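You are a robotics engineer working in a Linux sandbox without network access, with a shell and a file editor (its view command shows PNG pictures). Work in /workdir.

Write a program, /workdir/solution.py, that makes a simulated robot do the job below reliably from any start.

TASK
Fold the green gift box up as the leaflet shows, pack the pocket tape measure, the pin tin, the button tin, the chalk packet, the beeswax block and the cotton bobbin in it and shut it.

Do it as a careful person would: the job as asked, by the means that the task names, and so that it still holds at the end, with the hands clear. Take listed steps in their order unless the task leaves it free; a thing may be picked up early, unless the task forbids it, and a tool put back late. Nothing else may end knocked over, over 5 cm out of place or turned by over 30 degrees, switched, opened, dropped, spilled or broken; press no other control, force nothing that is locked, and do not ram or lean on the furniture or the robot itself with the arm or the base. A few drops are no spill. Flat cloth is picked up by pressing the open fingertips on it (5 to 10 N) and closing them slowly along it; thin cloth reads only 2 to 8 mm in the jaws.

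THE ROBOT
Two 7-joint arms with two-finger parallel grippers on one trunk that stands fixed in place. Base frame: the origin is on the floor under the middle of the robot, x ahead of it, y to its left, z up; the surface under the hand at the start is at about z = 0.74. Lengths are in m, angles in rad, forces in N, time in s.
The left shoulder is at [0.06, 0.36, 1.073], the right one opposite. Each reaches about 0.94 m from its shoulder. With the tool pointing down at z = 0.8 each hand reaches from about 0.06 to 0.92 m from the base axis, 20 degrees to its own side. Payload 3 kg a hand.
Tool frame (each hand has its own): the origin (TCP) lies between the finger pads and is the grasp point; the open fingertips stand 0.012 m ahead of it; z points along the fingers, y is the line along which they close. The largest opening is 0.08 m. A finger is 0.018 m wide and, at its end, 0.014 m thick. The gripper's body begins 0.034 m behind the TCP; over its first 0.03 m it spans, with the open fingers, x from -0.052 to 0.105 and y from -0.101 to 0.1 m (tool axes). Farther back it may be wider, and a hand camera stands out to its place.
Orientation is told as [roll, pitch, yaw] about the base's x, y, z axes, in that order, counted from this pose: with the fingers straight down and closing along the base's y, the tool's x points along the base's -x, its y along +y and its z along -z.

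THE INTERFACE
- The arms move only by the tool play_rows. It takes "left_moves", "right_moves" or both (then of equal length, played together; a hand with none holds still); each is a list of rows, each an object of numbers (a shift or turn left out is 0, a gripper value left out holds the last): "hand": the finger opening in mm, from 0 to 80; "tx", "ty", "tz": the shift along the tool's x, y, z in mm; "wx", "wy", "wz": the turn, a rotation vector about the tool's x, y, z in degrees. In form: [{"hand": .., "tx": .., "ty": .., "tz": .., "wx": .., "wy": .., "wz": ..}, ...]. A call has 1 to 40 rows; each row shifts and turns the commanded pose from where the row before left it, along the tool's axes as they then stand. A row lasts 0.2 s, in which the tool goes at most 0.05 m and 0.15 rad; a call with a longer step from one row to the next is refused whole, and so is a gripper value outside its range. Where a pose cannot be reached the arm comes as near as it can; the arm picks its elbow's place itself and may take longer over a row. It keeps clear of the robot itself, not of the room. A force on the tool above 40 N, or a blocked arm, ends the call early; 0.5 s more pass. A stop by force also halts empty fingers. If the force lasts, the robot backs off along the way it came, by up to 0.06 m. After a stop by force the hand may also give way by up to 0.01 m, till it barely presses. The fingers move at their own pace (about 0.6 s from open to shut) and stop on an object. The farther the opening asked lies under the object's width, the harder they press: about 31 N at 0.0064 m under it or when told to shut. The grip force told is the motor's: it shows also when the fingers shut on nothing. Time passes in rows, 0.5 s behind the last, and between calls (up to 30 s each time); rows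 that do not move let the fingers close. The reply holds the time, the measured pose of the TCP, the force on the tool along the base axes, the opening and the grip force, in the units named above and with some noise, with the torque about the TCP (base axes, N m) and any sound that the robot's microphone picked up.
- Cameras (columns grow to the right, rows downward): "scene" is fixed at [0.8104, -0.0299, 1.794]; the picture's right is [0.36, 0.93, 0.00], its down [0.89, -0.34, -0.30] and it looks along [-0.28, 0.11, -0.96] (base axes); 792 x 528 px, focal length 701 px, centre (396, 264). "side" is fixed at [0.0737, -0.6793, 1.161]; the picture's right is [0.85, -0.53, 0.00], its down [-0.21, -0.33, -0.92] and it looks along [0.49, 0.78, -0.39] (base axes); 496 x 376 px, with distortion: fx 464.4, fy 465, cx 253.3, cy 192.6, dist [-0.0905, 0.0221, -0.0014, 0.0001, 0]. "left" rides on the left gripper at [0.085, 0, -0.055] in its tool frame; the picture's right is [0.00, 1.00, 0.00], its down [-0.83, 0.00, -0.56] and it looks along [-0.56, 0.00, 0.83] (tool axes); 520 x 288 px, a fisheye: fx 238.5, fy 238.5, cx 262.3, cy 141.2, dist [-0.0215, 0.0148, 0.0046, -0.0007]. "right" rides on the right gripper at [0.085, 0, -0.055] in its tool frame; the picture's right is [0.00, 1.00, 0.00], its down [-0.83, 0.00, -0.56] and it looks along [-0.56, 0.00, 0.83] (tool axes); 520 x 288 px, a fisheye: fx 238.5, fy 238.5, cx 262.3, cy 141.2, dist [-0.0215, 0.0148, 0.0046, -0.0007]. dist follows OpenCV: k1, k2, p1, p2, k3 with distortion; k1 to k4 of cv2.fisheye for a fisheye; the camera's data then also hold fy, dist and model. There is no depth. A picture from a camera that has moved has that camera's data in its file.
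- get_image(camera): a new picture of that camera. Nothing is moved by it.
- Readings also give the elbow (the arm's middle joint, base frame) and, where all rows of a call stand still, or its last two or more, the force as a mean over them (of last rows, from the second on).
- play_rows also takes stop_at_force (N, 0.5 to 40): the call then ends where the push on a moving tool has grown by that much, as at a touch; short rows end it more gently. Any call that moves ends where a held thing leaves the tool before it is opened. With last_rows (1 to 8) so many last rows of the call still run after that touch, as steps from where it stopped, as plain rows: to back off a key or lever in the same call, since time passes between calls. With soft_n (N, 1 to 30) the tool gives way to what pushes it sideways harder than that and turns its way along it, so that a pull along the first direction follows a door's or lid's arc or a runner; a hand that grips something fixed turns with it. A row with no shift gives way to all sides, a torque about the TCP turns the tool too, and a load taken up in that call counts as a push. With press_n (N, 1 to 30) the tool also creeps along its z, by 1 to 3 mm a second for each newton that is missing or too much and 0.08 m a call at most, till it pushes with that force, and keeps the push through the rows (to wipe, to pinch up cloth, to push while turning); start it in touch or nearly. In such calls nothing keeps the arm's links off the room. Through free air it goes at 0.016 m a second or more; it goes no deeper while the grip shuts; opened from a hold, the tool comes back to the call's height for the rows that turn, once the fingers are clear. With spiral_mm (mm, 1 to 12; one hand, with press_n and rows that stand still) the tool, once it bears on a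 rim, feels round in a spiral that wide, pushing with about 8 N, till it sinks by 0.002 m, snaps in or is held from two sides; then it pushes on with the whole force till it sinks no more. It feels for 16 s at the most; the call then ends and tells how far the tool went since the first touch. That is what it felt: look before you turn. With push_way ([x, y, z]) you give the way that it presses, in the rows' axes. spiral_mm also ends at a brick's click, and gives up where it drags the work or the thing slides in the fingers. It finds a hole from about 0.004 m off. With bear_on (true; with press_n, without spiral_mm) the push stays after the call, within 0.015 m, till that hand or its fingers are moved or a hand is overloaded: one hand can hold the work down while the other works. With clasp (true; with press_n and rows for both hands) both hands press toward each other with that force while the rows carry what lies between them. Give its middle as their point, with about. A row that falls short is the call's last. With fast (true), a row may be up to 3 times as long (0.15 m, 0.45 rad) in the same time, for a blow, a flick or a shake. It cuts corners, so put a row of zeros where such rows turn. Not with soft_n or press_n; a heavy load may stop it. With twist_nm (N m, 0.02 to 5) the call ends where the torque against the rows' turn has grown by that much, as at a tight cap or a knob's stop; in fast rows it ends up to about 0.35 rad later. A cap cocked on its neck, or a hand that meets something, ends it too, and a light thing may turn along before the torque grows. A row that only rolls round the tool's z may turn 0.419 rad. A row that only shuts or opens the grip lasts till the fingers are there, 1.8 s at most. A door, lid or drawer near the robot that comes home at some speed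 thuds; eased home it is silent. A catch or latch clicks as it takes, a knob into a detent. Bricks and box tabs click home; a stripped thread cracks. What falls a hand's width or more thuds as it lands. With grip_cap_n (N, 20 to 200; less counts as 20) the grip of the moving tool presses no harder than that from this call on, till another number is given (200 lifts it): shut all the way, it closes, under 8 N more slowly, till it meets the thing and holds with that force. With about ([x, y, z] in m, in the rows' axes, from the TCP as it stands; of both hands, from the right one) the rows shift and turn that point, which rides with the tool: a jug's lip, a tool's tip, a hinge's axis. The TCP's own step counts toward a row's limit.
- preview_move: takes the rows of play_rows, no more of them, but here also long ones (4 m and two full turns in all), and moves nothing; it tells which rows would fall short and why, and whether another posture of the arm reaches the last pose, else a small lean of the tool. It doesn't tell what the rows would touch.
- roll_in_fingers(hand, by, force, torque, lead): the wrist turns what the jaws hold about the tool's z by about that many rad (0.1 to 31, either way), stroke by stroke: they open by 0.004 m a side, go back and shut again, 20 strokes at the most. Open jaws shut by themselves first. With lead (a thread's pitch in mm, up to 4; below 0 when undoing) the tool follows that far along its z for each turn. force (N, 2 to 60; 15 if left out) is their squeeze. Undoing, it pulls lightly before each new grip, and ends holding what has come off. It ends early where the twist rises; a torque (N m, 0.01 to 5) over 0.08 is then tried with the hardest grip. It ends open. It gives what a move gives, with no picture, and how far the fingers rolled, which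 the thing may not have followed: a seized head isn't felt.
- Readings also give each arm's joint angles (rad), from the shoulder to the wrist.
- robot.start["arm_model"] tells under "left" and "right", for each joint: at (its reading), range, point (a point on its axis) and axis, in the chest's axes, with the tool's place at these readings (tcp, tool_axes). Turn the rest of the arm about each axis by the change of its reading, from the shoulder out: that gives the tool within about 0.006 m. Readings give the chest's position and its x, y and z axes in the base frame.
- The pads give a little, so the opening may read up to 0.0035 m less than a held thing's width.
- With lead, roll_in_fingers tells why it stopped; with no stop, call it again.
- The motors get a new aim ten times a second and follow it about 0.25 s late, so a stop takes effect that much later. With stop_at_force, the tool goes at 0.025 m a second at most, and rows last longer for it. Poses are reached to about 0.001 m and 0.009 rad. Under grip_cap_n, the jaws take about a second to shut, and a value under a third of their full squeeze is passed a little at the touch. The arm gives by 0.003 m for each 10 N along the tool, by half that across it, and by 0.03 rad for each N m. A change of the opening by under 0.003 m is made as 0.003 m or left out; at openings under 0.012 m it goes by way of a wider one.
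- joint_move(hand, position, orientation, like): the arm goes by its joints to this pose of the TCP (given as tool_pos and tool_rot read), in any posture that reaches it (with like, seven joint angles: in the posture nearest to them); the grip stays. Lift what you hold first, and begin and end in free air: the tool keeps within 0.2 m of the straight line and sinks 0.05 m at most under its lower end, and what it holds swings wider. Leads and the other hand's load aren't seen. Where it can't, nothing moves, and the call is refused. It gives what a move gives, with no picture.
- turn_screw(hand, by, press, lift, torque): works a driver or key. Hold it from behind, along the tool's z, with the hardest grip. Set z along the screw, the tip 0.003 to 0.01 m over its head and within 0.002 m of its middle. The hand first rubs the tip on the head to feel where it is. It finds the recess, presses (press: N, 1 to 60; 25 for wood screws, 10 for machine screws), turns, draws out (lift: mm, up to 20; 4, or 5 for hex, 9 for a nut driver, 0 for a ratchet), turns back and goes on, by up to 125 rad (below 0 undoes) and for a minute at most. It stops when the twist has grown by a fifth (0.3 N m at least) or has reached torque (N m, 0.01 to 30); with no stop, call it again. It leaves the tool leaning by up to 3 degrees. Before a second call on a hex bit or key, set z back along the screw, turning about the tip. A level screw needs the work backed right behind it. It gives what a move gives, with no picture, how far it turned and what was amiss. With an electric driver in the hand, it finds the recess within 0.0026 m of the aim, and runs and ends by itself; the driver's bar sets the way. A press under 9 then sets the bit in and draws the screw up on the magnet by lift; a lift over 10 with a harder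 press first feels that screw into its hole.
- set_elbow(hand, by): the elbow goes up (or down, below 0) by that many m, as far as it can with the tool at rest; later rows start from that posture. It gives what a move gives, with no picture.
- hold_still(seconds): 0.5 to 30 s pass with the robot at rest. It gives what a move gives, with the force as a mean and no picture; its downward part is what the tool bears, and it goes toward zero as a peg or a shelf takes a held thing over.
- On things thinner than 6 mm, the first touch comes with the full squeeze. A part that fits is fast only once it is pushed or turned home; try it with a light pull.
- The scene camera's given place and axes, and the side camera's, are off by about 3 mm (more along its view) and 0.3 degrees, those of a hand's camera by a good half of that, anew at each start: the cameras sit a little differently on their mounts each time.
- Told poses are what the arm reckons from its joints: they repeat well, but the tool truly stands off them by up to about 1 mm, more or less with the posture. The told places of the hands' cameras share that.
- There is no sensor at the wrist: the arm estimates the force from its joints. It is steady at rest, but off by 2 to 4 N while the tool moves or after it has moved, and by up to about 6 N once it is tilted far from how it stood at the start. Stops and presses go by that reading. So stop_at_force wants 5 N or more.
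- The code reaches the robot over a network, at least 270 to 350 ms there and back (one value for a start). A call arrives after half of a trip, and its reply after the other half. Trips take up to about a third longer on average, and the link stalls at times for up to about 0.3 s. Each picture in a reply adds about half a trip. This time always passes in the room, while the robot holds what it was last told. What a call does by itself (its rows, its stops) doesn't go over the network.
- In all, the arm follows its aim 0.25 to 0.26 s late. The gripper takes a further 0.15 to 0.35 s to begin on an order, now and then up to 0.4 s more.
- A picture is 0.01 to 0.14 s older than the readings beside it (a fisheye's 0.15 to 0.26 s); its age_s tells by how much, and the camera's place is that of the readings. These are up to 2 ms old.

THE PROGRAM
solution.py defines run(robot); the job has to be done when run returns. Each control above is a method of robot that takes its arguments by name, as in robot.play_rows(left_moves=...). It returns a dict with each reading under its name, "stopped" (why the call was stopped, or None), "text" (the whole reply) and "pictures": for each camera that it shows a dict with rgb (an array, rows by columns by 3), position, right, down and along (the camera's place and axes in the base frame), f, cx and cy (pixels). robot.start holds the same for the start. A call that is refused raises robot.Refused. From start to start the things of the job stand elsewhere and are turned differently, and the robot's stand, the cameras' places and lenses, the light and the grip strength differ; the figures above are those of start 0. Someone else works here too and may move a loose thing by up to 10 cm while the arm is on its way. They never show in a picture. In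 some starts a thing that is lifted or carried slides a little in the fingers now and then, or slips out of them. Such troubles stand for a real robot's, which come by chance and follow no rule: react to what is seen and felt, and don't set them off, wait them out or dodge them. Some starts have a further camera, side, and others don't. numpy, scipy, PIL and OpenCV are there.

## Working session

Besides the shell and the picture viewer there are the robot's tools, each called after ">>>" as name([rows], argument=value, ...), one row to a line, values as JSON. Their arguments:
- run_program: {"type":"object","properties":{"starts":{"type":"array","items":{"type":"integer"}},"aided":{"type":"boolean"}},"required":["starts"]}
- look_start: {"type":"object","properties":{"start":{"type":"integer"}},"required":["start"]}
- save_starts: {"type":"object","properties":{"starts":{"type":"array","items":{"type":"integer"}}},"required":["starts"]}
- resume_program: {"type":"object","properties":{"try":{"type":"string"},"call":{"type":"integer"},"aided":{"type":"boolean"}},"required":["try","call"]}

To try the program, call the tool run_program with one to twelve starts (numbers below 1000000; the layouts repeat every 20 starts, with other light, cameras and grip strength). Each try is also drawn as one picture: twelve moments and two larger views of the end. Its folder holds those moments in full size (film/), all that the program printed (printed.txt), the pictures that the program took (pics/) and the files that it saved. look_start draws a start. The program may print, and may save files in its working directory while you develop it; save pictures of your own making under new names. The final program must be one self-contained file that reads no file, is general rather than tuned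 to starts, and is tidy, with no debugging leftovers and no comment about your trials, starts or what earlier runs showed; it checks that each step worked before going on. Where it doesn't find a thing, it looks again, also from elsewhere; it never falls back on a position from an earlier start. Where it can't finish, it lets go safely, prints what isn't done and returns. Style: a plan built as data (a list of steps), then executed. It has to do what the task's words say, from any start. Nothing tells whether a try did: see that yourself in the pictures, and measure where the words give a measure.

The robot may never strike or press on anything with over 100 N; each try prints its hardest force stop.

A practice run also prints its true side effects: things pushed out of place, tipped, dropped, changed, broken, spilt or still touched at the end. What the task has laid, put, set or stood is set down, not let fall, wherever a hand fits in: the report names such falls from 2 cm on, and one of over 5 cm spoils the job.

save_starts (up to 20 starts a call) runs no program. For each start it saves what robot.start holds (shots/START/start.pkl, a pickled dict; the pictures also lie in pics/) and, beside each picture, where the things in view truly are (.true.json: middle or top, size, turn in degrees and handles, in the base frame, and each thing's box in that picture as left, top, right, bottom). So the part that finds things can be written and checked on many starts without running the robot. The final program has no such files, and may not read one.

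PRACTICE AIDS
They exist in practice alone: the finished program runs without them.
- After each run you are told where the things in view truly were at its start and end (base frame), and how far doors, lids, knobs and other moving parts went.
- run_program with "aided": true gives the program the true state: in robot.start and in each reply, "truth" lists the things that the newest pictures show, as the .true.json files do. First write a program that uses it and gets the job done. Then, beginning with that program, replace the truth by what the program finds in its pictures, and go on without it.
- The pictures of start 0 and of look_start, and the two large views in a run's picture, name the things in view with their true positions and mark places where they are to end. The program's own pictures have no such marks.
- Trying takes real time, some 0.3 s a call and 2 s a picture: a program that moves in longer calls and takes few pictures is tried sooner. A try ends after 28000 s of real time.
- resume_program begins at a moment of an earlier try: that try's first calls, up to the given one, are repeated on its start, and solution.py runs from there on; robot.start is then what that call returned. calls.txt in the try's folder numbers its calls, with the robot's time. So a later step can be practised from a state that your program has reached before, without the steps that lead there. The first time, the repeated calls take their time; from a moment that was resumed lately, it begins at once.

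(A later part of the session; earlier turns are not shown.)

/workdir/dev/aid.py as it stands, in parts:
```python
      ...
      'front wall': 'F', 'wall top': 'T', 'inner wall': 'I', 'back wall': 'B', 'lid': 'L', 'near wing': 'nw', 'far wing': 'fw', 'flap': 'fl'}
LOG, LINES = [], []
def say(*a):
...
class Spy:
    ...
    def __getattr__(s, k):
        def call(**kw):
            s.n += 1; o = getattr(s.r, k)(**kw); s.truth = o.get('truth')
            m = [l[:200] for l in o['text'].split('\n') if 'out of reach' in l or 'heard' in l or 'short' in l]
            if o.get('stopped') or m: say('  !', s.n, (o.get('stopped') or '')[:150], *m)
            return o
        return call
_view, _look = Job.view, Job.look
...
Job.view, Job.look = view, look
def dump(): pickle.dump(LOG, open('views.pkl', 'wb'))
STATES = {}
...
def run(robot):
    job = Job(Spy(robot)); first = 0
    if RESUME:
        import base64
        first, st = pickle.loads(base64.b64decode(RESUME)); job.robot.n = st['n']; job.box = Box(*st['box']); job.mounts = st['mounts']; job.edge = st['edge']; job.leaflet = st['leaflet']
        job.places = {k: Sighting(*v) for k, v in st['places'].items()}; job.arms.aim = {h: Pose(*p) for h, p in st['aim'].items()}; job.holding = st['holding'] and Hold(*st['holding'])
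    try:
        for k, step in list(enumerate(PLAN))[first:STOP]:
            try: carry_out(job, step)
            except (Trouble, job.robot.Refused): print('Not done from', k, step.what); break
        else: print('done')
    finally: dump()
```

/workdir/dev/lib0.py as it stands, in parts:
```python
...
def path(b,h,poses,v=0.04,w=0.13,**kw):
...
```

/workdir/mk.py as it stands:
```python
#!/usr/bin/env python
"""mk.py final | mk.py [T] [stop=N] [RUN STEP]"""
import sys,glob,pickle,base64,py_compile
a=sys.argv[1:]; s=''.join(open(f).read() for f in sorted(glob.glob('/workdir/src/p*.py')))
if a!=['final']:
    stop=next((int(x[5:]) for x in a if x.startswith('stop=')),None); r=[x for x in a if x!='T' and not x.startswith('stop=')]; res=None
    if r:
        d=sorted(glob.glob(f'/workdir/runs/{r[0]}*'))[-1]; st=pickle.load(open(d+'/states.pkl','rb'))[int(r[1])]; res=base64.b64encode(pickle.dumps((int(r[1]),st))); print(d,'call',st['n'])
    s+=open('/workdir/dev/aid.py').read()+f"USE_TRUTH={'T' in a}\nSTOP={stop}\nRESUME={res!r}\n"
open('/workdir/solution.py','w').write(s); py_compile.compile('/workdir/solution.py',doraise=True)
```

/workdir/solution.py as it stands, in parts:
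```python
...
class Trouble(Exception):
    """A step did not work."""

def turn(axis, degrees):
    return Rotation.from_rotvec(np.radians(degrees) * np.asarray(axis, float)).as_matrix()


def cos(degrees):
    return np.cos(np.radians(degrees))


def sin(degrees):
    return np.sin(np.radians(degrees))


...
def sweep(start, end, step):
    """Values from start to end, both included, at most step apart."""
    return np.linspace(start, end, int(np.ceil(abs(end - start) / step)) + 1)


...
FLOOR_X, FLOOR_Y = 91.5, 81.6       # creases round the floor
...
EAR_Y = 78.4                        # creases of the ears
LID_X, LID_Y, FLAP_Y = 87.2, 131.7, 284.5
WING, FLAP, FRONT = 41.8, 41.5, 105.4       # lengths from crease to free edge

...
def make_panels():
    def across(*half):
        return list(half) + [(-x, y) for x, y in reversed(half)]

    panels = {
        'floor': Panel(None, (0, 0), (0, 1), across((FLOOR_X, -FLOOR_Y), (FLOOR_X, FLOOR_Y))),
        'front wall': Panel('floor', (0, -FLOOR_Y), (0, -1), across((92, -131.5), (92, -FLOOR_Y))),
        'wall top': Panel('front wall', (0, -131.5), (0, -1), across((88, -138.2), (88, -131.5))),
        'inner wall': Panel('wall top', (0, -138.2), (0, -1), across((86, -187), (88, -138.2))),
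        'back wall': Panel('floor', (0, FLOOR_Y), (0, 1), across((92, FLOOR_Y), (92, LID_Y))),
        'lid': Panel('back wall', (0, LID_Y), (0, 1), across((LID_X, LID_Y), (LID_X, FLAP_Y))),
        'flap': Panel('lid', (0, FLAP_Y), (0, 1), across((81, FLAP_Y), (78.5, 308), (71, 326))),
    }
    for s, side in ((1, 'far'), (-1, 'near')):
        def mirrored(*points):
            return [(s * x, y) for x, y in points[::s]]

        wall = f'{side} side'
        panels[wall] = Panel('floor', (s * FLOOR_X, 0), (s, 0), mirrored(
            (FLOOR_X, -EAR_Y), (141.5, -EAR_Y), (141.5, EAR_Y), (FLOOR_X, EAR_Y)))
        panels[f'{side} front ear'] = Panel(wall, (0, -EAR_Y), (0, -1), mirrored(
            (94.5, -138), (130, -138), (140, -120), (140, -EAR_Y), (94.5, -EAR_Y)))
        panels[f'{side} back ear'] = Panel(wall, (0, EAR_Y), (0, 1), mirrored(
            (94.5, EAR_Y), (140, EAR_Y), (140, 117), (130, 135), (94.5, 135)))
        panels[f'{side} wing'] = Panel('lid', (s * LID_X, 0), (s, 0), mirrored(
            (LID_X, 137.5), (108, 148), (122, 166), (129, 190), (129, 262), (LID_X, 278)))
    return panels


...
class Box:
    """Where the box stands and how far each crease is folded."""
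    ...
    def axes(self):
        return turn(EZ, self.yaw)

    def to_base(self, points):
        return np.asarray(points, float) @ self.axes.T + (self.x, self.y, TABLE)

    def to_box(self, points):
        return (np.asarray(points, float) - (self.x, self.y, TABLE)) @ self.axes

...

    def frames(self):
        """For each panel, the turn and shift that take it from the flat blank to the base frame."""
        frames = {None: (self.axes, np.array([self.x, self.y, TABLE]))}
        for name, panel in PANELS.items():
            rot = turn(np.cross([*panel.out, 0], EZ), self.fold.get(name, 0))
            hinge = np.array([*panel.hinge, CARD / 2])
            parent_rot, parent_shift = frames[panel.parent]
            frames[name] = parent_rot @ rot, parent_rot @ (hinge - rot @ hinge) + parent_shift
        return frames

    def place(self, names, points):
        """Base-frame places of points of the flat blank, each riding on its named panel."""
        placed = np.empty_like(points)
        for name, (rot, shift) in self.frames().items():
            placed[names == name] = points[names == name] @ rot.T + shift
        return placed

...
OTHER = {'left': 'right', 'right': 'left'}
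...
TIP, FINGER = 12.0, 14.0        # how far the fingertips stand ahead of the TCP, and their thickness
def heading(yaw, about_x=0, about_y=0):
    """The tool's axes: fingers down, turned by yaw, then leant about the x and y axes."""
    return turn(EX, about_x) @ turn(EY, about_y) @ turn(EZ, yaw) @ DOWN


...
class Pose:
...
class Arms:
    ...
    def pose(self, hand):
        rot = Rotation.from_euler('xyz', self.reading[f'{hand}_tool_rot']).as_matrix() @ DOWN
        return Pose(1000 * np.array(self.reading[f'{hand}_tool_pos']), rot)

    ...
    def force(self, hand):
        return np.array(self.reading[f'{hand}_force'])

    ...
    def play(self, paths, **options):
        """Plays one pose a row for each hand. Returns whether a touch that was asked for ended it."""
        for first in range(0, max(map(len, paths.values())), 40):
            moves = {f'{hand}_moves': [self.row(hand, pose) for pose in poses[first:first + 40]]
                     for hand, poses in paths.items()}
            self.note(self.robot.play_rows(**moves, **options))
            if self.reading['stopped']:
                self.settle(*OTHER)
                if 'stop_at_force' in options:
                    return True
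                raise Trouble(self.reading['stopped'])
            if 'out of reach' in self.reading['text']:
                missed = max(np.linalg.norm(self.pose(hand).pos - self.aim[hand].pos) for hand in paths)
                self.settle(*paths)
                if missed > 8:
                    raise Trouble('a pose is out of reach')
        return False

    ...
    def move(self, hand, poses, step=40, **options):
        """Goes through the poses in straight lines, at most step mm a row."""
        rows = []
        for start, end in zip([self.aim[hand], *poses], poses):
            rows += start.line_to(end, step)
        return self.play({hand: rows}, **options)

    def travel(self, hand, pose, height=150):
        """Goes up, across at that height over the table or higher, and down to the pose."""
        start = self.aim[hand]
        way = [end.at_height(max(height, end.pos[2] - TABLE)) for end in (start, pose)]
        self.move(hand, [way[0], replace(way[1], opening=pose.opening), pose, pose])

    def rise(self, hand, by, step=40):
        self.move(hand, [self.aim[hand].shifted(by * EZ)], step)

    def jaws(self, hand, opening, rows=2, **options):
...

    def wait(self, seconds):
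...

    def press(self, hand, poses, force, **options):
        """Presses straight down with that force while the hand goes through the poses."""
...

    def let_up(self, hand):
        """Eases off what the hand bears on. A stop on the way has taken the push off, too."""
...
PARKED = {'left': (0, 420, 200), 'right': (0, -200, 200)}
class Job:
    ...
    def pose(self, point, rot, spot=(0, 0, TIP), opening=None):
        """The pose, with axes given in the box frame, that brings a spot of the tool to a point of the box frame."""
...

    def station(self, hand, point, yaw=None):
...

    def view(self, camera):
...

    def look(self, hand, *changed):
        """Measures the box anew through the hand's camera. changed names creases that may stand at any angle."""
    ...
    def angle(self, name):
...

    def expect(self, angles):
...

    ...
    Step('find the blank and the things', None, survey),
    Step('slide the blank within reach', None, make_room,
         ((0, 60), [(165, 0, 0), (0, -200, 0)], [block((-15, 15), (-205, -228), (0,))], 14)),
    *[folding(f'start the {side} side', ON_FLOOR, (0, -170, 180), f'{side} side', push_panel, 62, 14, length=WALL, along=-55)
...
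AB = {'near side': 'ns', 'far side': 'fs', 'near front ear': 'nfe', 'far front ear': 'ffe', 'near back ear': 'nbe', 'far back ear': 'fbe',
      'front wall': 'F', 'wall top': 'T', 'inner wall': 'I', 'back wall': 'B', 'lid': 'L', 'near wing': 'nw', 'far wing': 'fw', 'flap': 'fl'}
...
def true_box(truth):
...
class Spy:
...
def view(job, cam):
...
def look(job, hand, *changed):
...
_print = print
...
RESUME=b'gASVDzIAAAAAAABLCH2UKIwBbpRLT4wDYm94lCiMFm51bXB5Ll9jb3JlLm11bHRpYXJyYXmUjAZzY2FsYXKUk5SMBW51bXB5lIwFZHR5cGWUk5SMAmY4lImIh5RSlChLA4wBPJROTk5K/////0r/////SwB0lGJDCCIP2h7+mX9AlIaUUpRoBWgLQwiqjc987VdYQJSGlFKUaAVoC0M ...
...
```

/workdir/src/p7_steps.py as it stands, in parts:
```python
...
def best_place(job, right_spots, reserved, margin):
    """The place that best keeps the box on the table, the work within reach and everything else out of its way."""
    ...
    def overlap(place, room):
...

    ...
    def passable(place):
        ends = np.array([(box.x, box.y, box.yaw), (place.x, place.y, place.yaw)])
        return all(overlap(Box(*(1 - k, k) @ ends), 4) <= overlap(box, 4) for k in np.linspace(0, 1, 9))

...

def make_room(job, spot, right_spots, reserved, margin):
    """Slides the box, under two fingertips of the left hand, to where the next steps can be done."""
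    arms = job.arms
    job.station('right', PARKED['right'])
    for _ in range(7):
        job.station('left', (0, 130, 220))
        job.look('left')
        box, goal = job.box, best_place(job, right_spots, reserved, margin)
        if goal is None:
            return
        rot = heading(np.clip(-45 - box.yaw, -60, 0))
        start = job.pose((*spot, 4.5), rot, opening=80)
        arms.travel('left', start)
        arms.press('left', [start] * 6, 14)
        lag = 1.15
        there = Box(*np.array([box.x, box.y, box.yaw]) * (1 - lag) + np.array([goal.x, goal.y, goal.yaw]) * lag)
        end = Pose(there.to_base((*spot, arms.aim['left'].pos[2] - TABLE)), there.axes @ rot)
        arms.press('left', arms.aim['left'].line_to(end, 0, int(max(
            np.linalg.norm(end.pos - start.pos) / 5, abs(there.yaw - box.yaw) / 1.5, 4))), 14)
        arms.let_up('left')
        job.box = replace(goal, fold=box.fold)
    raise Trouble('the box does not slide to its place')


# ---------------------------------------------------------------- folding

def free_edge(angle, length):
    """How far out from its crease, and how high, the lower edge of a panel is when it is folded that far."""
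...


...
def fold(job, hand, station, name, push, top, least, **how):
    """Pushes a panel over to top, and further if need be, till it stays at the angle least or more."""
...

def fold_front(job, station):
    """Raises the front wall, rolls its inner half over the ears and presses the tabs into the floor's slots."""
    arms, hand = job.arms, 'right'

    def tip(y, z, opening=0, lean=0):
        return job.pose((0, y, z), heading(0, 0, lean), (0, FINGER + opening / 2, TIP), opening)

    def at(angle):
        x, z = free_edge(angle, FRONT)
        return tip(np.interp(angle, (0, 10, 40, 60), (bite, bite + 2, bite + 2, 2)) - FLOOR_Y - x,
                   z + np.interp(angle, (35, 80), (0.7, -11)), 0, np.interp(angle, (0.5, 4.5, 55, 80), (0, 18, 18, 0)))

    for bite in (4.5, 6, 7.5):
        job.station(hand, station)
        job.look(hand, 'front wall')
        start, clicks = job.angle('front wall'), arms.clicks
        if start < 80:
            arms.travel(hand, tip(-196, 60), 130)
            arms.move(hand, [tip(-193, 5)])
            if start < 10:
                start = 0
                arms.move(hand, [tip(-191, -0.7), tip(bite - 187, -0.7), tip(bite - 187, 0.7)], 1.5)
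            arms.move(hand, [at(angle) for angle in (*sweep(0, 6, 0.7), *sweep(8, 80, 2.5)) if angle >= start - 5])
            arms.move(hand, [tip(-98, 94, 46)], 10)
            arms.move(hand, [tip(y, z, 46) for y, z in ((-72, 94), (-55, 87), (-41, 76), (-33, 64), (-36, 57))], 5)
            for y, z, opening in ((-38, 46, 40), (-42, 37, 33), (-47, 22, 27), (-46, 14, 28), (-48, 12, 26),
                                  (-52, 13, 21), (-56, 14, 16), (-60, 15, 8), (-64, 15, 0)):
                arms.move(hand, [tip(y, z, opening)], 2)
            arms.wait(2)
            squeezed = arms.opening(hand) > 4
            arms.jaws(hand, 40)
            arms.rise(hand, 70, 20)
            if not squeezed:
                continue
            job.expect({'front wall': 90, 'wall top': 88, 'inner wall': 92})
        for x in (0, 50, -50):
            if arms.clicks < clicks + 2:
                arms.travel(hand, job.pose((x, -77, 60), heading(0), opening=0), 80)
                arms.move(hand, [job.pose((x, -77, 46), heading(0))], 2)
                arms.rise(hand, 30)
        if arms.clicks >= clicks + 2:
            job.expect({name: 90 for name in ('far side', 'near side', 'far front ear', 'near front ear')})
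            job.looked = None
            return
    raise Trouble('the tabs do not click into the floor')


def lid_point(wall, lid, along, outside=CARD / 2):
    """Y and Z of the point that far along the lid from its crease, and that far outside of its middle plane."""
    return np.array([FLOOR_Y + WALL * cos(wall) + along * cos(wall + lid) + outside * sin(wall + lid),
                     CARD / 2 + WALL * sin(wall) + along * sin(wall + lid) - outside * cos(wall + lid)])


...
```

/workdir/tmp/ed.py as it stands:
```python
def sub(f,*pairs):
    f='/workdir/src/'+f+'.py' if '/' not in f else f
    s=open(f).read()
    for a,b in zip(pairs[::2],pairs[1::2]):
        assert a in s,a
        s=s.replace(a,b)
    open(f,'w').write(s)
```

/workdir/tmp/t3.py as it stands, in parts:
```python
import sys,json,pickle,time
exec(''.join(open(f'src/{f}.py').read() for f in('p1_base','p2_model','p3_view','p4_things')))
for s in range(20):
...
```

```bash
cd /workdir && python - <<'EOF'
import sys,re; sys.path.insert(0,'tmp')
from ed import sub
sub('p2_model',"41.8, 41.5, 105.4 ","41.8, 43.0, 104.5 ","(86, -187)","(86, -186.1)",
 "(81, FLAP_Y), (78.5, 308), (71, 326)","(80.5, FLAP_Y), (77.3, 309), (69.3, 327.5)",
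 "(94.5, -138), (130, -138), (140, -120), (140, -EAR_Y)","(94.5, -137.3), (129.5, -137.3), (139.5, -119), (139.5, -EAR_Y)",
 "(140, EAR_Y), (140, 117), (130, 135), (94.5, 135)","(139.5, EAR_Y), (139.5, 118), (129.5, 136.4), (94.5, 136.4)",
 "(LID_X, 137.5), (108, 148), (122, 166), (129, 190), (129, 262), (LID_X, 278)","(LID_X, 138.5), (107, 149), (120.7, 168), (129, 191), (129, 263.2), (LID_X, 279.2)")
s=open('src/p7_steps.py').read()
a=s.index('def make_room'); b=s.index('# ---------------------------------------------------------------- folding')
s=s[:a]+'''def make_room(job, right_spots, reserved, margin):
    """Slides the box to where the next steps can be done, with two fingertips of the left hand on the far wing."""
    arms = job.arms
    job.station('right', PARKED['right'])
    for attempt in range(4):
        job.station('left', (0, 130, 220))
        job.look('left')
        box, goal = job.box, best_place(job, right_spots, reserved, margin)
        if goal is None or attempt == 3:
            return
        start = job.pose((103, 214, 4.5), heading(0), opening=76)
        arms.travel('left', start)
        arms.press('left', [start] * 6, 14)
        spot = box.to_box(arms.aim['left'].pos)
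        rows = max(np.linalg.norm(goal.to_base(spot) - box.to_base(spot)) / 6, abs(goal.yaw - box.yaw) / 1.5, 4)
        way = [box.toward(goal, share) for share in sweep(0, 1.05, 1 / rows)]
        arms.press('left', [Pose(place.to_base(spot), place.axes @ heading(0)) for place in way], 14)
        arms.let_up('left')
        job.box = goal


'''+s[b:]
s=s.replace('''        ends = np.array([(box.x, box.y, box.yaw), (place.x, place.y, place.yaw)])
        return all(overlap(Box(*(1 - k, k) @ ends), 4) <= overlap(box, 4) for k in np.linspace(0, 1, 9))''','''        return all(overlap(box.toward(place, share), 4) <= overlap(box, 4) for share in np.linspace(0, 1, 9))''')
a=s.index('def fold_front'); b=s.index('def lid_point')
s=s[:a]+'''def fold_front(job, station):
    """Raises the front wall, rolls its inner half over the ears and presses the tabs into the floor's slots."""
    arms, hand, edge = job.arms, 'right', -FLOOR_Y - FRONT

    def tip(y, z, opening=0, lean=0):
        return job.pose((0, y, z), heading(0, 0, lean), (0, FINGER + opening / 2, TIP), opening)

    def at(angle):
        x, z = free_edge(angle, FRONT)
        return tip(np.interp(angle, (0, 10, 40, 60), (bite, bite + 2, bite + 2, 2)) - FLOOR_Y - x,
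                   z + np.interp(angle, (35, 80), (0.7, -11)), 0, np.interp(angle, (0.5, 4.5, 55, 80), (0, 18, 18, 0)))

    def stand_up(start):
        arms.travel(hand, tip(edge - 9, 60), 130)
        arms.move(hand, [tip(edge - 6, 5)])
        if start < 10:
            start = 0
            arms.move(hand, [tip(edge - 4, -0.7), tip(edge + bite, -0.7), tip(edge + bite, 0.7)], 1.5)
        arms.move(hand, [at(angle) for angle in (*sweep(0, 6, 0.7), *sweep(8, 80, 2.5)) if angle >= start - 5])
        arms.move(hand, [tip(-98, 94, 46)], 10)

    def roll_over():
        """The finger closes in on the wall's top as it goes round, which keeps the wall from leaning in."""
        arms.move(hand, [tip(y, z, 46) for y, z in ((-72, 94), (-57, 86), (-49, 75), (-46, 65))], 5)
        arms.move(hand, [tip(-45, 55, 40), tip(-44, 46, 36), tip(-43, 37, 33)], 2)
        for y, z, opening in ((-47, 22, 27), (-48, 12, 26), (-52, 13, 21), (-56, 14, 16), (-60, 15, 8), (-64, 15, 0)):
            with suppress(Slipped):
                arms.move(hand, [tip(y, z, opening)], 2)
        arms.wait(2)
        squeezed = arms.opening(hand) > 4
        arms.jaws(hand, 40)
        arms.rise(hand, 70, 20)
        return squeezed

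    for bite in (4.5, 6, 7.5):
        job.station(hand, station)
        job.look(hand, 'front wall')
        clicks = arms.clicks
        if job.angle('front wall') < 80:
            stand_up(job.angle('front wall'))
            if not roll_over():
                continue
            job.expect({'front wall': 90, 'wall top': 88, 'inner wall': 92})
        for x in (0, 50, -50):
            if arms.clicks < clicks + 2:
                arms.travel(hand, job.pose((x, -77, 60), heading(0), opening=0), 80)
                arms.move(hand, [job.pose((x, -77, 46), heading(0))], 2)
                arms.rise(hand, 30)
        if arms.clicks >= clicks + 2:
            job.expect({name: 90 for name in ('far side', 'near side', 'far front ear', 'near front ear')})
            job.looked = None
            return
    raise Trouble('the tabs do not click into the floor')


'''+s[b:]
open('src/p7_steps.py','w').write(s)
sub('p2_model','''    def frames(self):''','''    def toward(self, other, share):
        x, y, yaw = np.dot((1 - share, share), [(box.x, box.y, box.yaw) for box in (self, other)])
        return replace(self, x=x, y=y, yaw=yaw)

    def frames(self):''')
sub('p1_base','''def turn(''','''class Slipped(Trouble):
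    """What the jaws held has left them."""


def turn(''')
sub('p5_arms',"""                if 'stop_at_force' in options:
                    return True
""","""                if 'left the tool' in self.reading['stopped']:
                    raise Slipped(self.reading['stopped'])
                if 'stop_at_force' in options:
                    return True
""")
sub('p8_plan',"((0, 60), [(165","([(165","""make_room,
         ((0, 50), [(-20""","make_room, ([(-20")
EOF
cat > dev/x1.py <<'EOF'
def A3(job):
    t=true_box(job.robot.truth); f=job.box.axes.T@job.arms.force('right')
    return (' '.join(f"{AB[k]}{a:.0f}" for k,a in t.fold.items() if k in('front wall','wall top','inner wall','near front ear','far front ear','near side','far side')) if t else '')+f" F{f[1]:.0f},{f[2]:.0f} w{job.arms.opening('right'):.0f} g{job.arms.reading['right_grasp_force']:.0f} c{job.arms.clicks}"
def run(robot):
    import base64
    job = Job(Spy(robot)); first, st = pickle.loads(base64.b64decode(RESUME)); job.box = Box(*st['box']); job.box.y-=1.2; job.mounts = st['mounts']; arms=job.arms; hand='right'
    job.view('right'); job.view('side')
    def tip(y, z, opening=0, lean=0): return job.pose((0, y, z), heading(0, 0, lean), (0, FINGER + opening / 2, TIP), opening)
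    try:
        arms.move(hand, [tip(-98, 94, 46)], 10)
        arms.move(hand, [tip(y, z, 46) for y, z in ((-72, 94), (-57, 86), (-49, 75), (-46, 65))], 5)
        arms.move(hand, [tip(-45, 55, 40), tip(-44, 46, 36), tip(-43, 37, 33)], 2); _print(A3(job))
        for y, z, opening in ((-47, 22, 27), (-48, 12, 26), (-52, 13, 21), (-56, 14, 16), (-60, 15, 8), (-64, 15, 0)):
            with suppress(Slipped):
                arms.move(hand, [tip(y, z, opening)], 2)
            _print((y,z,opening),A3(job))
        arms.wait(2); _print(A3(job))
        arms.jaws(hand, 40); _print(A3(job))
        arms.rise(hand, 70, 20); _print(A3(job))
        arms.travel(hand, job.pose((0, -77, 60), heading(0), opening=0), 80)
        arms.move(hand, [job.pose((0, -77, 46), heading(0))], 2); _print(A3(job))
        arms.rise(hand, 30); _print(A3(job))
    except Trouble as t: _print('stop',t,A3(job))
EOF
./mk.py T 066_start11 8; cat dev/x1.py >> solution.py
```

```text
/workdir/runs/066_start11 call 79
```

>>> resume_program(try="066_start11", call=85, aided=true)

```text
start 11: the program ran to its end; ended at 243 s after 6 calls; force stops 1, the hardest at 45 N; side effects: gift box front is still touched; gift box inner is still touched; gift box lid is still touched; picture: runs/069_start11/film.png
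truly, at the start (base frame, m): green gift box middle [0.501, 0.095, 0.741], turned 2.0 degrees; pocket tape measure middle [0.587, -0.342, 0.749], turned -22.0 degrees; green gift box inside top [0.501, 0.097, 0.743], turned 2.0 degrees; pin tin middle [0.53, -0.19, 0.748], turned 149.0 degrees; button tin middle [0.464, -0.265, 0.749], turned -102.0 degrees; chalk packet middle [0.452, -0.161, 0.748], turned 87.0 degrees; beeswax block middle [0.666, -0.098, 0.749], turned 93.0 degrees; cotton bobbin middle [0.708, -0.276, 0.749], turned 39.0 degrees; green gift box right back ear middle [0.614, 0.205, 0.741], turned to 0.0 degrees (shut 90.0, open 0.0); green gift box right side middle [0.618, 0.099, 0.741], turned to 0.0 degrees (shut 90.0, open 0.0); green gift box back wall middle [0.497, 0.202, 0.741], turned to -0.0 degrees (shut 90.0, open 0.0); green gift box right lid wing middle [0.6, 0.31, 0.741], turned to 0.0 degrees (shut 90.0, open 0.0); green gift box right front ear middle [0.621, -0.008, 0.741], turned to -0.0 degrees (shut 90.0, open 0.0); green gift box lid middle [0.494, 0.304, 0.741], turned to 0.0 degrees (shut 90.0, open 0.0); green gift box front wall middle [0.504, -0.011, 0.741], turned to -0.0 degrees (shut 90.0, open 0.0); green gift box wall top middle [0.505, -0.04, 0.741], turned to -0.0 degrees (shut 90.0, open 0.0)
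truly, at the end (base frame, m): green gift box middle [0.506, 0.098, 0.741], turned 2.0 degrees; pocket tape measure middle [0.587, -0.342, 0.749], turned -22.0 degrees; green gift box inside top [0.506, 0.1, 0.743], turned 2.0 degrees; pin tin middle [0.53, -0.19, 0.748], turned 149.0 degrees; button tin middle [0.464, -0.265, 0.749], turned -102.0 degrees; chalk packet middle [0.452, -0.161, 0.748], turned 87.0 degrees; beeswax block middle [0.666, -0.098, 0.749], turned 93.0 degrees; cotton bobbin middle [0.708, -0.276, 0.749], turned 39.0 degrees; green gift box wall top middle [0.509, 0.019, 0.791], turned to 91.8 degrees (shut 90.0, open 0.0); green gift box inner wall middle [0.508, 0.047, 0.787], turned to 8.3 degrees (shut 90.0, open 0.0); green gift box front wall middle [0.509, 0.016, 0.767], turned to 89.1 degrees (shut 90.0, open 0.0); green gift box back wall middle [0.502, 0.205, 0.741], turned to -0.0 degrees (shut 90.0, open 0.0); green gift box lid middle [0.497, 0.306, 0.741], turned to 0.0 degrees (shut 90.0, open 0.0); green gift box right front ear middle [0.571, 0.025, 0.767], turned to 95.3 degrees (shut 90.0, open 0.0); green gift box left front ear middle [0.447, 0.018, 0.767], turned to 91.6 degrees (shut 90.0, open 0.0); green gift box right back ear middle [0.593, 0.208, 0.766], turned to -1.0 degrees (shut 90.0, open 0.0)
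truly, parts that move: green gift box right back ear turns from 90 (shut) to 0 (open) degrees: 0 at the start, -1 to 0 on the way, -1 at the end; green gift box right side turns from 90 (shut) to 0 (open) degrees: 0 at the start, 0 to 0 on the way, 0 at the end; green gift box back wall turns from 90 (shut) to 0 (open) degrees: -0 at the start, -0 to 0.4 on the way, -0 at the end; green gift box right lid wing turns from 90 (shut) to 0 (open) degrees: 0 at the start, 0 to 0 on the way, 0 at the end; green gift box right front ear turns from 90 (shut) to 0 (open) degrees: -0 at the start, -0 to 105.5 on the way, 95.3 at the end; green gift box lid turns from 90 (shut) to 0 (open) degrees: 0 at the start, 0 to 0 on the way, 0 at the end; green gift box front wall turns from 90 (shut) to 0 (open) degrees: -0 at the start, -0 to 90.4 on the way, 89.1 at the end; green gift box wall top turns from 90 (shut) to 0 (open) degrees: -0 at the start, -0 to 91.8 on the way, 91.8 at the end
nfe92 ffe105 F89 T90 I12 F-5,27 w32 g0 c0
stop stopped in row 5 (right hand): the force on the tool passed its limit at 45 N (the readings are from after the stop); the commanded pose is now the measured one nfe93 ffe98 F90 T91 I8 F-1,2 w27 g1 c0
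```

```bash
cd /workdir && cat > dev/x1.py <<'EOF'
def A3(job):
    t=true_box(job.robot.truth); f=job.box.axes.T@job.arms.force('right')
    return (' '.join(f"{AB[k]}{a:.0f}" for k,a in t.fold.items() if k in('front wall','wall top','inner wall','near front ear','far front ear','near side','far side')) if t else '')+f" F{f[1]:.0f},{f[2]:.0f} w{job.arms.opening('right'):.0f} g{job.arms.reading['right_grasp_force']:.0f} c{job.arms.clicks}"
def run(robot):
    import base64
    job = Job(Spy(robot)); first, st = pickle.loads(base64.b64decode(RESUME)); job.box = Box(*st['box']); job.box.y+=DY; job.mounts = st['mounts']; arms=job.arms; hand='right'
    job.view('right'); job.view('side')
    def tip(y, z, opening=0, roll=0): return job.pose((0, y, z), heading(0, -roll), (0, FINGER + opening / 2, TIP), opening)
    try:
        arms.move(hand, [tip(-98, 99, 56)], 10)
        for a,r,w,roll in ARC:
            arms.move(hand, [tip(-80+r*sin(a),51.5+r*cos(a),w,roll)], 5 if a<80 else 2); _print(a,A3(job))
        for y, z, opening in ((-47, 22, 27), (-48, 12, 26), (-52, 13, 21), (-56, 14, 16), (-60, 15, 8), (-64, 15, 0)) if FULL else ():
            with suppress(Slipped):
                arms.move(hand, [tip(y, z, opening)], 2)
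            _print((y,z,opening),A3(job))
        if not FULL: return
        arms.wait(2); _print(A3(job))
        arms.jaws(hand, 40); _print(A3(job))
        arms.rise(hand, 70, 20); _print(A3(job))
        arms.travel(hand, job.pose((0, -77, 60), heading(0), opening=0), 80)
        arms.move(hand, [job.pose((0, -77, 46), heading(0))], 2); _print(A3(job))
        arms.rise(hand, 30); _print(A3(job))
    except Trouble as t: _print('stop',t,A3(job))
EOF
./mk.py T 066_start11 8; cat dev/x1.py >> solution.py; echo "DY=-1.2; FULL=1; ARC=((10,49,56,0),(30,48,56,0),(50,45.5,56,8),(70,43,50,18),(85,42.5,46,20),(97,42,42,20),(110,42,38,20),(122,42,33,10))" >> solution.py
```

```text
/workdir/runs/066_start11 call 79
```

>>> resume_program(try="066_start11", call=85, aided=true)

```text
start 11: the program ran to its end; ended at 249 s after 12 calls; force stops 1, the hardest at 40 N; side effects: gift box roll is still touched; gift box inner is still touched; gift box lid is still touched; picture: runs/070_start11/film.png
truly, at the start (base frame, m): green gift box middle [0.501, 0.095, 0.741], turned 2.0 degrees; pocket tape measure middle [0.587, -0.342, 0.749], turned -22.0 degrees; green gift box inside top [0.501, 0.097, 0.743], turned 2.0 degrees; pin tin middle [0.53, -0.19, 0.748], turned 149.0 degrees; button tin middle [0.464, -0.265, 0.749], turned -102.0 degrees; chalk packet middle [0.452, -0.161, 0.748], turned 87.0 degrees; beeswax block middle [0.666, -0.098, 0.749], turned 93.0 degrees; cotton bobbin middle [0.708, -0.276, 0.749], turned 39.0 degrees; green gift box right back ear middle [0.614, 0.205, 0.741], turned to 0.0 degrees (shut 90.0, open 0.0); green gift box right side middle [0.618, 0.099, 0.741], turned to 0.0 degrees (shut 90.0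, open 0.0); green gift box back wall middle [0.497, 0.202, 0.741], turned to -0.0 degrees (shut 90.0, open 0.0); green gift box right lid wing middle [0.6, 0.31, 0.741], turned to 0.0 degrees (shut 90.0, open 0.0); green gift box right front ear middle [0.621, -0.008, 0.741], turned to -0.0 degrees (shut 90.0, open 0.0); green gift box lid middle [0.494, 0.304, 0.741], turned to 0.0 degrees (shut 90.0, open 0.0); green gift box front wall middle [0.504, -0.011, 0.741], turned to -0.0 degrees (shut 90.0, open 0.0); green gift box wall top middle [0.505, -0.04, 0.741], turned to -0.0 degrees (shut 90.0, open 0.0)
truly, at the end (base frame, m): green gift box middle [0.505, 0.098, 0.741], turned 2.0 degrees; pocket tape measure middle [0.587, -0.342, 0.749], turned -22.0 degrees; green gift box inside top [0.505, 0.099, 0.743], turned 2.0 degrees; pin tin middle [0.53, -0.19, 0.748], turned 149.0 degrees; button tin middle [0.464, -0.265, 0.749], turned -102.0 degrees; chalk packet middle [0.452, -0.161, 0.748], turned 87.0 degrees; beeswax block middle [0.666, -0.098, 0.749], turned 93.0 degrees; cotton bobbin middle [0.708, -0.276, 0.749], turned 39.0 degrees; green gift box wall top middle [0.509, 0.018, 0.793], turned to 61.1 degrees (shut 90.0, open 0.0); green gift box inner wall middle [0.508, 0.045, 0.788], turned to 45.6 degrees (shut 90.0, open 0.0); green gift box front wall middle [0.509, 0.016, 0.767], turned to 89.0 degrees (shut 90.0, open 0.0); green gift box back wall middle [0.501, 0.204, 0.741], turned to -0.0 degrees (shut 90.0, open 0.0); green gift box lid middle [0.497, 0.306, 0.741], turned to 0.0 degrees (shut 90.0, open 0.0); green gift box right front ear middle [0.573, 0.023, 0.769], turned to 92.4 degrees (shut 90.0, open 0.0); green gift box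 left front ear middle [0.445, 0.018, 0.768], turned to 91.8 degrees (shut 90.0, open 0.0); green gift box right back ear middle [0.595, 0.208, 0.766], turned to -1.0 degrees (shut 90.0, open 0.0)
truly, parts that move: green gift box right back ear turns from 90 (shut) to 0 (open) degrees: 0 at the start, -1 to 0 on the way, -1 at the end; green gift box right side turns from 90 (shut) to 0 (open) degrees: 0 at the start, 0 to 0 on the way, 0 at the end; green gift box back wall turns from 90 (shut) to 0 (open) degrees: -0 at the start, -0 to 1.7 on the way, -0 at the end; green gift box right lid wing turns from 90 (shut) to 0 (open) degrees: 0 at the start, 0 to 0 on the way, 0 at the end; green gift box right front ear turns from 90 (shut) to 0 (open) degrees: -0 at the start, -0 to 111.8 on the way, 92.4 at the end; green gift box lid turns from 90 (shut) to 0 (open) degrees: 0 at the start, 0 to 0 on the way, 0 at the end; green gift box front wall turns from 90 (shut) to 0 (open) degrees: -0 at the start, -0 to 94.8 on the way, 89 at the end; green gift box wall top turns from 90 (shut) to 0 (open) degrees: -0 at the start, -0 to 61.1 on the way, 61.1 at the end
10 ffe90 F90 T6 I6 F-2,1 w56 g0 c0
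30 nfe111 ffe108 F94 T14 I11 F-3,1 w55 g0 c0
50 nfe115 ffe110 F95 T31 I13 F-0,3 w56 g0 c0
70 nfe110 ffe110 F94 T53 I14 F-2,4 w49 g0 c0
85 nfe112 ffe112 F93 T56 I24 F-2,10 w45 g0 c0
97 nfe111 ffe111 F93 T50 I40 F-5,16 w40 g0 c0
110 nfe111 ffe111 F92 T49 I45 F-1,24 w36 g0 c0
122 nfe110 ffe110 F92 T50 I49 F-1,35 w32 g0 c0
stop stopped in row 3 (right hand): the force on the tool passed its limit at 40 N (the readings are from after the stop); the commanded pose is now the measured one nfe92 ffe92 F89 T61 I46 F2,6 w27 g0 c0
```

```bash
cd /workdir && ./mk.py T 066_start11 8; cat dev/x1.py >> solution.py; echo "DY=-1.2; FULL=0; ARC=((10,49,56,0),(30,48,56,0),(50,45,56,8),(62,40,56,15),(72,37.5,56,20),(84,37,50,20),(72,36,50,20),(92,36.5,46,20),(80,36.5,46,20),(102,37,42,20),(115,38,38,20))" >> solution.py
```

```text
/workdir/runs/066_start11 call 79
```

>>> resume_program(try="066_start11", call=85, aided=true)

```text
start 11: the program ran to its end; ended at 252 s after 14 calls; force stops 0; side effects: gift box inner is still touched; gift box lid is still touched; picture: runs/071_start11/film.png
truly, at the start (base frame, m): green gift box middle [0.501, 0.095, 0.741], turned 2.0 degrees; pocket tape measure middle [0.587, -0.342, 0.749], turned -22.0 degrees; green gift box inside top [0.501, 0.097, 0.743], turned 2.0 degrees; pin tin middle [0.53, -0.19, 0.748], turned 149.0 degrees; button tin middle [0.464, -0.265, 0.749], turned -102.0 degrees; chalk packet middle [0.452, -0.161, 0.748], turned 87.0 degrees; beeswax block middle [0.666, -0.098, 0.749], turned 93.0 degrees; cotton bobbin middle [0.708, -0.276, 0.749], turned 39.0 degrees; green gift box right back ear middle [0.614, 0.205, 0.741], turned to 0.0 degrees (shut 90.0, open 0.0); green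 gift box right side middle [0.618, 0.099, 0.741], turned to 0.0 degrees (shut 90.0, open 0.0); green gift box back wall middle [0.497, 0.202, 0.741], turned to -0.0 degrees (shut 90.0, open 0.0); green gift box right lid wing middle [0.6, 0.31, 0.741], turned to 0.0 degrees (shut 90.0, open 0.0); green gift box right front ear middle [0.621, -0.008, 0.741], turned to -0.0 degrees (shut 90.0, open 0.0); green gift box lid middle [0.494, 0.304, 0.741], turned to 0.0 degrees (shut 90.0, open 0.0); green gift box front wall middle [0.504, -0.011, 0.741], turned to -0.0 degrees (shut 90.0, open 0.0); green gift box wall top middle [0.505, -0.04, 0.741], turned to -0.0 degrees (shut 90.0, open 0.0)
truly, at the end (base frame, m): green gift box middle [0.505, 0.097, 0.741], turned 2.0 degrees; pocket tape measure middle [0.587, -0.342, 0.749], turned -22.0 degrees; green gift box inside top [0.505, 0.099, 0.743], turned 2.0 degrees; pin tin middle [0.53, -0.19, 0.748], turned 149.0 degrees; button tin middle [0.464, -0.265, 0.749], turned -102.0 degrees; chalk packet middle [0.452, -0.161, 0.748], turned 87.0 degrees; beeswax block middle [0.666, -0.098, 0.749], turned 93.0 degrees; cotton bobbin middle [0.708, -0.276, 0.749], turned 39.0 degrees; green gift box wall top middle [0.508, 0.016, 0.792], turned to 89.7 degrees (shut 90.0, open 0.0); green gift box inner wall middle [0.507, 0.041, 0.781], turned to 29.7 degrees (shut 90.0, open 0.0); green gift box front wall middle [0.508, 0.014, 0.767], turned to 85.8 degrees (shut 90.0, open 0.0); green gift box back wall middle [0.501, 0.204, 0.741], turned to -0.0 degrees (shut 90.0, open 0.0); green gift box lid middle [0.497, 0.305, 0.741], turned to 0.0 degrees (shut 90.0, open 0.0); green gift box right front ear middle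 [0.57, 0.022, 0.766], turned to 90.2 degrees (shut 90.0, open 0.0); green gift box left front ear middle [0.446, 0.016, 0.767], turned to 89.4 degrees (shut 90.0, open 0.0); green gift box right back ear middle [0.593, 0.207, 0.766], turned to -1.0 degrees (shut 90.0, open 0.0)
truly, parts that move: green gift box right back ear turns from 90 (shut) to 0 (open) degrees: 0 at the start, -1 to 0 on the way, -1 at the end; green gift box right side turns from 90 (shut) to 0 (open) degrees: 0 at the start, 0 to 0 on the way, 0 at the end; green gift box back wall turns from 90 (shut) to 0 (open) degrees: -0 at the start, -0 to 1.7 on the way, -0 at the end; green gift box right lid wing turns from 90 (shut) to 0 (open) degrees: 0 at the start, 0 to 0 on the way, 0 at the end; green gift box right front ear turns from 90 (shut) to 0 (open) degrees: -0 at the start, -0 to 109.8 on the way, 90.2 at the end; green gift box lid turns from 90 (shut) to 0 (open) degrees: 0 at the start, 0 to 0 on the way, 0 at the end; green gift box front wall turns from 90 (shut) to 0 (open) degrees: -0 at the start, -0 to 94.7 on the way, 85.8 at the end; green gift box wall top turns from 90 (shut) to 0 (open) degrees: -0 at the start, -0 to 93.1 on the way, 89.7 at the end
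10 ffe90 F90 T6 I6 F-2,2 w56 g0 c0
30 nfe111 ffe107 F94 T14 I11 F-3,1 w55 g0 c0
50 nfe115 ffe110 F95 T32 I14 F-1,4 w56 g0 c0
62 nfe104 ffe106 F92 T48 I14 F2,5 w56 g0 c0
72 nfe102 ffe104 F89 T61 I14 F2,6 w56 g0 c0
84 nfe103 ffe106 F88 T72 I14 F2,6 w50 g0 c0
72 nfe94 ffe96 F85 T73 I10 F2,2 w50 g0 c0
92 nfe96 ffe99 F86 T84 I13 F3,5 w46 g0 c0
80 nfe89 ffe92 F84 T83 I9 F2,4 w46 g0 c0
102 nfe89 ffe91 F85 T93 I14 F-0,6 w41 g0 c0
115 nfe89 ffe90 F86 T90 I30 F0,10 w37 g0 c0
```

```bash
cd /workdir && python - <<'EOF'
import sys,re; sys.path.insert(0,'tmp')
from ed import sub
s=open('src/p7_steps.py').read()
a=s.index('def fold_front'); b=s.index('def lid_point')
s=s[:a]+'''def at_front(job, y, z, opening=0, roll=0, lean=0):
    """The pose that brings the outer edge of the fingertip nearer to the lid to this place."""
    return job.pose((0, y, z), heading(0, -roll, lean), (0, FINGER + opening / 2, TIP), opening)


def raise_front(job, bite):
    """Lifts the front wall, with its inner half still straight, till it is nearly upright."""
    arms, edge, start = job.arms, -FLOOR_Y - FRONT, job.angle('front wall')

    def at(angle):
        x, z = free_edge(angle, FRONT)
        return at_front(job, np.interp(angle, (0, 10, 40, 60), (bite, bite + 2, bite + 2, 2)) - FLOOR_Y - x,
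                        z + np.interp(angle, (35, 80), (0.7, -9)), lean=np.interp(angle, (0.5, 4.5, 55, 80), (0, 18, 18, 0)))

    arms.travel('right', at_front(job, edge - 9, 60), 130)
    arms.move('right', [at_front(job, edge - 6, 5)])
    if start < 10:
        start = 0
        arms.move('right', [at_front(job, edge + y, z) for y, z in ((-4, -0.7), (bite, -0.7), (bite, 0.7))], 1.5)
    arms.move('right', [at(angle) for angle in (*sweep(0, 6, 0.7), *sweep(8, 80, 2.5)) if angle >= start - 5])


def roll_front(job):
    """Rolls the inner wall over the ears and squeezes it against the front wall. Returns whether the jaws felt it.

    The finger closes in on the wall's top as it goes round, which keeps the wall from leaning in. Near level it eases
    off a few times, so that the ears, which the inner wall drags inward, spring back against the front wall.
    """
    arms = job.arms

    def round_top(*stations):
        return [at_front(job, radius * sin(angle) - 80, radius * cos(angle) + 51.5, opening, np.interp(angle, (30, 70), (0, 20)))
                for angle, radius, opening in stations]

    arms.move('right', [at_front(job, -98, 99, 56)] + round_top((10, 49, 56), (30, 48, 56), (50, 45, 56), (62, 40, 56)), 6)
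    for down, up in ((82, 68), (90, 75), (96, 81)):
        arms.move('right', round_top((down, 37, 48), (down, 37, 48), (up, 36.5, 48)), 4)
    arms.move('right', round_top((102, 37, 42), (115, 38, 38)) + [at_front(job, -46, 28, 33, 8)], 3)
    for y, z, opening in ((-47, 22, 27), (-48, 12, 26), (-52, 13, 21), (-56, 14, 16), (-60, 15, 8), (-64, 15, 0)):
        with suppress(Slipped):
            arms.move('right', [at_front(job, y, z, opening)], 2)
    arms.wait(2)
    squeezed = arms.opening('right') > 4
    arms.jaws('right', 40)
    arms.rise('right', 70, 20)
    return squeezed


def fold_front(job, station):
    """Folds the front wall over the ears and presses its tabs into the floor's slots."""
    arms = job.arms
    for bite in (4.5, 6, 7.5):
        job.station('right', station)
        job.look('right', 'front wall')
        clicks = arms.clicks
        if job.angle('front wall') < 80:
            raise_front(job, bite)
            if not roll_front(job):
                continue
            job.expect({'front wall': 90, 'wall top': 88, 'inner wall': 92})
        for x in (0, 50, -50):
            if arms.clicks < clicks + 2:
                arms.travel('right', job.pose((x, -77, 60), heading(0), opening=0), 80)
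                arms.move('right', [job.pose((x, -77, 46), heading(0))], 2)
                arms.rise('right', 30)
        if arms.clicks >= clicks + 2:
            job.expect({name: 90 for name in ('far side', 'near side', 'far front ear', 'near front ear')})
            job.looked = None
            return
    raise Trouble('the tabs do not click into the floor')


'''+s[b:]
open('src/p7_steps.py','w').write(s)
# harness: log the truth after every call while tracing is on
sub('/workdir/dev/aid.py',"""            return o
        return call""","""            if k != 'get_image':
                t = true_box(s.truth) if s.truth else None
                TRACE.append(f"{s.n} t{o['time']:.0f} " + (f'{t.x:.0f},{t.y:.0f} ' + ' '.join(f'{AB[n]}{a:.0f}' for n, a in t.fold.items() if abs(a) > 3) if t else '') + ' ' + ' '.join(
                    f"{h[0].upper()}[{','.join(f'{v:.0f}' for v in JOB[0].box.to_box(np.array(o[h + '_tool_pos']) * 1000))}]F{','.join(f'{v:.0f}' for v in JOB[0].box.axes.T @ o[h + '_force'])}w{1000 * o[h + '_grip_width']:.0f}" for h in OTHER if JOB[0].box))
            return o
        return call""","LOG, LINES = [], []","LOG, LINES, TRACE, JOB = [], [], [], []",
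"def dump(): pickle.dump(LOG, open('views.pkl', 'wb'))","def dump(): pickle.dump(LOG, open('views.pkl', 'wb')); open('trace.txt', 'w').write('\\n'.join(TRACE) + '\\n')",
"job = Job(Spy(robot)); first = 0","job = Job(Spy(robot)); first = 0; JOB.append(job)")
EOF
cat > dev/x1.py <<'EOF'
def run(robot):
    import base64
    job = Job(Spy(robot)); JOB.append(job); first, st = pickle.loads(base64.b64decode(RESUME)); job.box = Box(*st['box']); job.box.y+=DY; job.mounts = st['mounts']; arms=job.arms; hand='right'
    job.view('right'); job.view('side')
    try:
        roll_front(job)
        arms.travel(hand, job.pose((0, -77, 60), heading(0), opening=0), 80)
        arms.move(hand, [job.pose((0, -77, 46), heading(0))], 2)
        arms.rise(hand, 30)
    except Trouble as t: _print('stop',t)
    _print('\n'.join(re.sub(r'L\[\S*','',l) for l in TRACE),arms.clicks)
import re
EOF
./mk.py T 066_start11 8; cat dev/x1.py >> solution.py; echo "DY=1.3" >> solution.py
```

```text
/workdir/runs/066_start11 call 79
```

>>> resume_program(try="066_start11", call=85, aided=true)

```text
start 11: the program ran to its end; ended at 251 s after 9 calls; force stops 1, the hardest at 40 N; side effects: gift box front is still touched; gift box inner is still touched; gift box lid is still touched; picture: runs/072_start11/film.png
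truly, at the start (base frame, m): green gift box middle [0.501, 0.095, 0.741], turned 2.0 degrees; pocket tape measure middle [0.587, -0.342, 0.749], turned -22.0 degrees; green gift box inside top [0.501, 0.097, 0.743], turned 2.0 degrees; pin tin middle [0.53, -0.19, 0.748], turned 149.0 degrees; button tin middle [0.464, -0.265, 0.749], turned -102.0 degrees; chalk packet middle [0.452, -0.161, 0.748], turned 87.0 degrees; beeswax block middle [0.666, -0.098, 0.749], turned 93.0 degrees; cotton bobbin middle [0.708, -0.276, 0.749], turned 39.0 degrees; green gift box right back ear middle [0.614, 0.205, 0.741], turned to 0.0 degrees (shut 90.0, open 0.0); green gift box right side middle [0.618, 0.099, 0.741], turned to 0.0 degrees (shut 90.0, open 0.0); green gift box back wall middle [0.497, 0.202, 0.741], turned to -0.0 degrees (shut 90.0, open 0.0); green gift box right lid wing middle [0.6, 0.31, 0.741], turned to 0.0 degrees (shut 90.0, open 0.0); green gift box right front ear middle [0.621, -0.008, 0.741], turned to -0.0 degrees (shut 90.0, open 0.0); green gift box lid middle [0.494, 0.304, 0.741], turned to 0.0 degrees (shut 90.0, open 0.0); green gift box front wall middle [0.504, -0.011, 0.741], turned to -0.0 degrees (shut 90.0, open 0.0); green gift box wall top middle [0.505, -0.04, 0.741], turned to -0.0 degrees (shut 90.0, open 0.0)
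truly, at the end (base frame, m): green gift box middle [0.506, 0.098, 0.741], turned 2.0 degrees; pocket tape measure middle [0.587, -0.342, 0.749], turned -22.0 degrees; green gift box inside top [0.505, 0.099, 0.743], turned 2.0 degrees; pin tin middle [0.53, -0.19, 0.748], turned 149.0 degrees; button tin middle [0.464, -0.265, 0.749], turned -102.0 degrees; chalk packet middle [0.452, -0.161, 0.748], turned 87.0 degrees; beeswax block middle [0.666, -0.098, 0.749], turned 93.0 degrees; cotton bobbin middle [0.708, -0.276, 0.749], turned 39.0 degrees; green gift box wall top middle [0.509, 0.018, 0.791], turned to 97.1 degrees (shut 90.0, open 0.0); green gift box inner wall middle [0.508, 0.039, 0.773], turned to 40.1 degrees (shut 90.0, open 0.0); green gift box front wall middle [0.509, 0.016, 0.767], turned to 88.4 degrees (shut 90.0, open 0.0); green gift box back wall middle [0.501, 0.204, 0.741], turned to -0.0 degrees (shut 90.0, open 0.0); green gift box lid middle [0.497, 0.306, 0.741], turned to 0.0 degrees (shut 90.0, open 0.0); green gift box right front ear middle [0.571, 0.022, 0.766], turned to 89.5 degrees (shut 90.0, open 0.0); green gift box left front ear middle [0.447, 0.017, 0.766], turned to 89.5 degrees (shut 90.0, open 0.0); green gift box right back ear middle [0.593, 0.208, 0.766], turned to -1.0 degrees (shut 90.0, open 0.0)
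truly, parts that move: green gift box right back ear turns from 90 (shut) to 0 (open) degrees: 0 at the start, -1 to 0 on the way, -1 at the end; green gift box right side turns from 90 (shut) to 0 (open) degrees: 0 at the start, 0 to 0 on the way, 0 at the end; green gift box back wall turns from 90 (shut) to 0 (open) degrees: -0 at the start, -0 to -0 on the way, -0 at the end; green gift box right lid wing turns from 90 (shut) to 0 (open) degrees: 0 at the start, 0 to 0 on the way, 0 at the end; green gift box right front ear turns from 90 (shut) to 0 (open) degrees: -0 at the start, -0 to 109.1 on the way, 89.5 at the end; green gift box lid turns from 90 (shut) to 0 (open) degrees: 0 at the start, 0 to 0 on the way, 0 at the end; green gift box front wall turns from 90 (shut) to 0 (open) degrees: -0 at the start, -0 to 93.8 on the way, 88.4 at the end; green gift box wall top turns from 90 (shut) to 0 (open) degrees: -0 at the start, -0 to 97.5 on the way, 97.1 at the end
stop stopped in row 5 (right hand): the force on the tool passed its limit at 40 N (the readings are from after the stop); the commanded pose is now the measured one
3 t236 505,97 nfe108 ffe109 F94 T47 I13  R[1,-79,96]F1,2,5w56
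4 t239 505,97 nfe96 ffe98 F88 T66 I10  R[1,-77,90]F1,1,3w48
5 t241 505,97 nfe93 ffe94 F87 T74 I9  R[1,-75,85]F2,0,2w48
6 t244 505,97 nfe90 ffe91 F87 T81 I8  R[0,-75,81]F3,1,-0w48
7 t247 505,97 nfe90 ffe90 F88 T98 I39  R[1,-72,47]F3,5,4w34
8 t249 505,97 nfe90 ffe90 F88 T97 I39  R[1,-72,46]F-6,-0,26w28
9 t251 506,98 nfe90 ffe90 F88 T97 I40  R[1,-72,46]F-1,-0,4w27 0
```

```bash
cd /workdir && python - <<'EOF'
import sys,re; sys.path.insert(0,'tmp')
from ed import sub
sub('p7_steps',"""    arms.move('right', round_top((102, 37, 42), (115, 38, 38)) + [at_front(job, -46, 28, 33, 8)], 3)
    for y, z, opening in ((-47, 22, 27), (-48, 12, 26), (-52""","""    inside = [at_front(job, y, z, 40, roll) for y, z, roll in ((-46, 32, 10), (-48, 29, 0), (-47, 22, 0), (-47, 12, 0))]
    arms.move('right', round_top((102, 39, 40), (115, 40.5, 40)) + inside, 3)
    for y, z, opening in ((-48, 12, 26), (-52""")
EOF
./mk.py T 066_start11 8; cat dev/x1.py >> solution.py; echo "DY=1.3" >> solution.py
```

```text
/workdir/runs/066_start11 call 79
```

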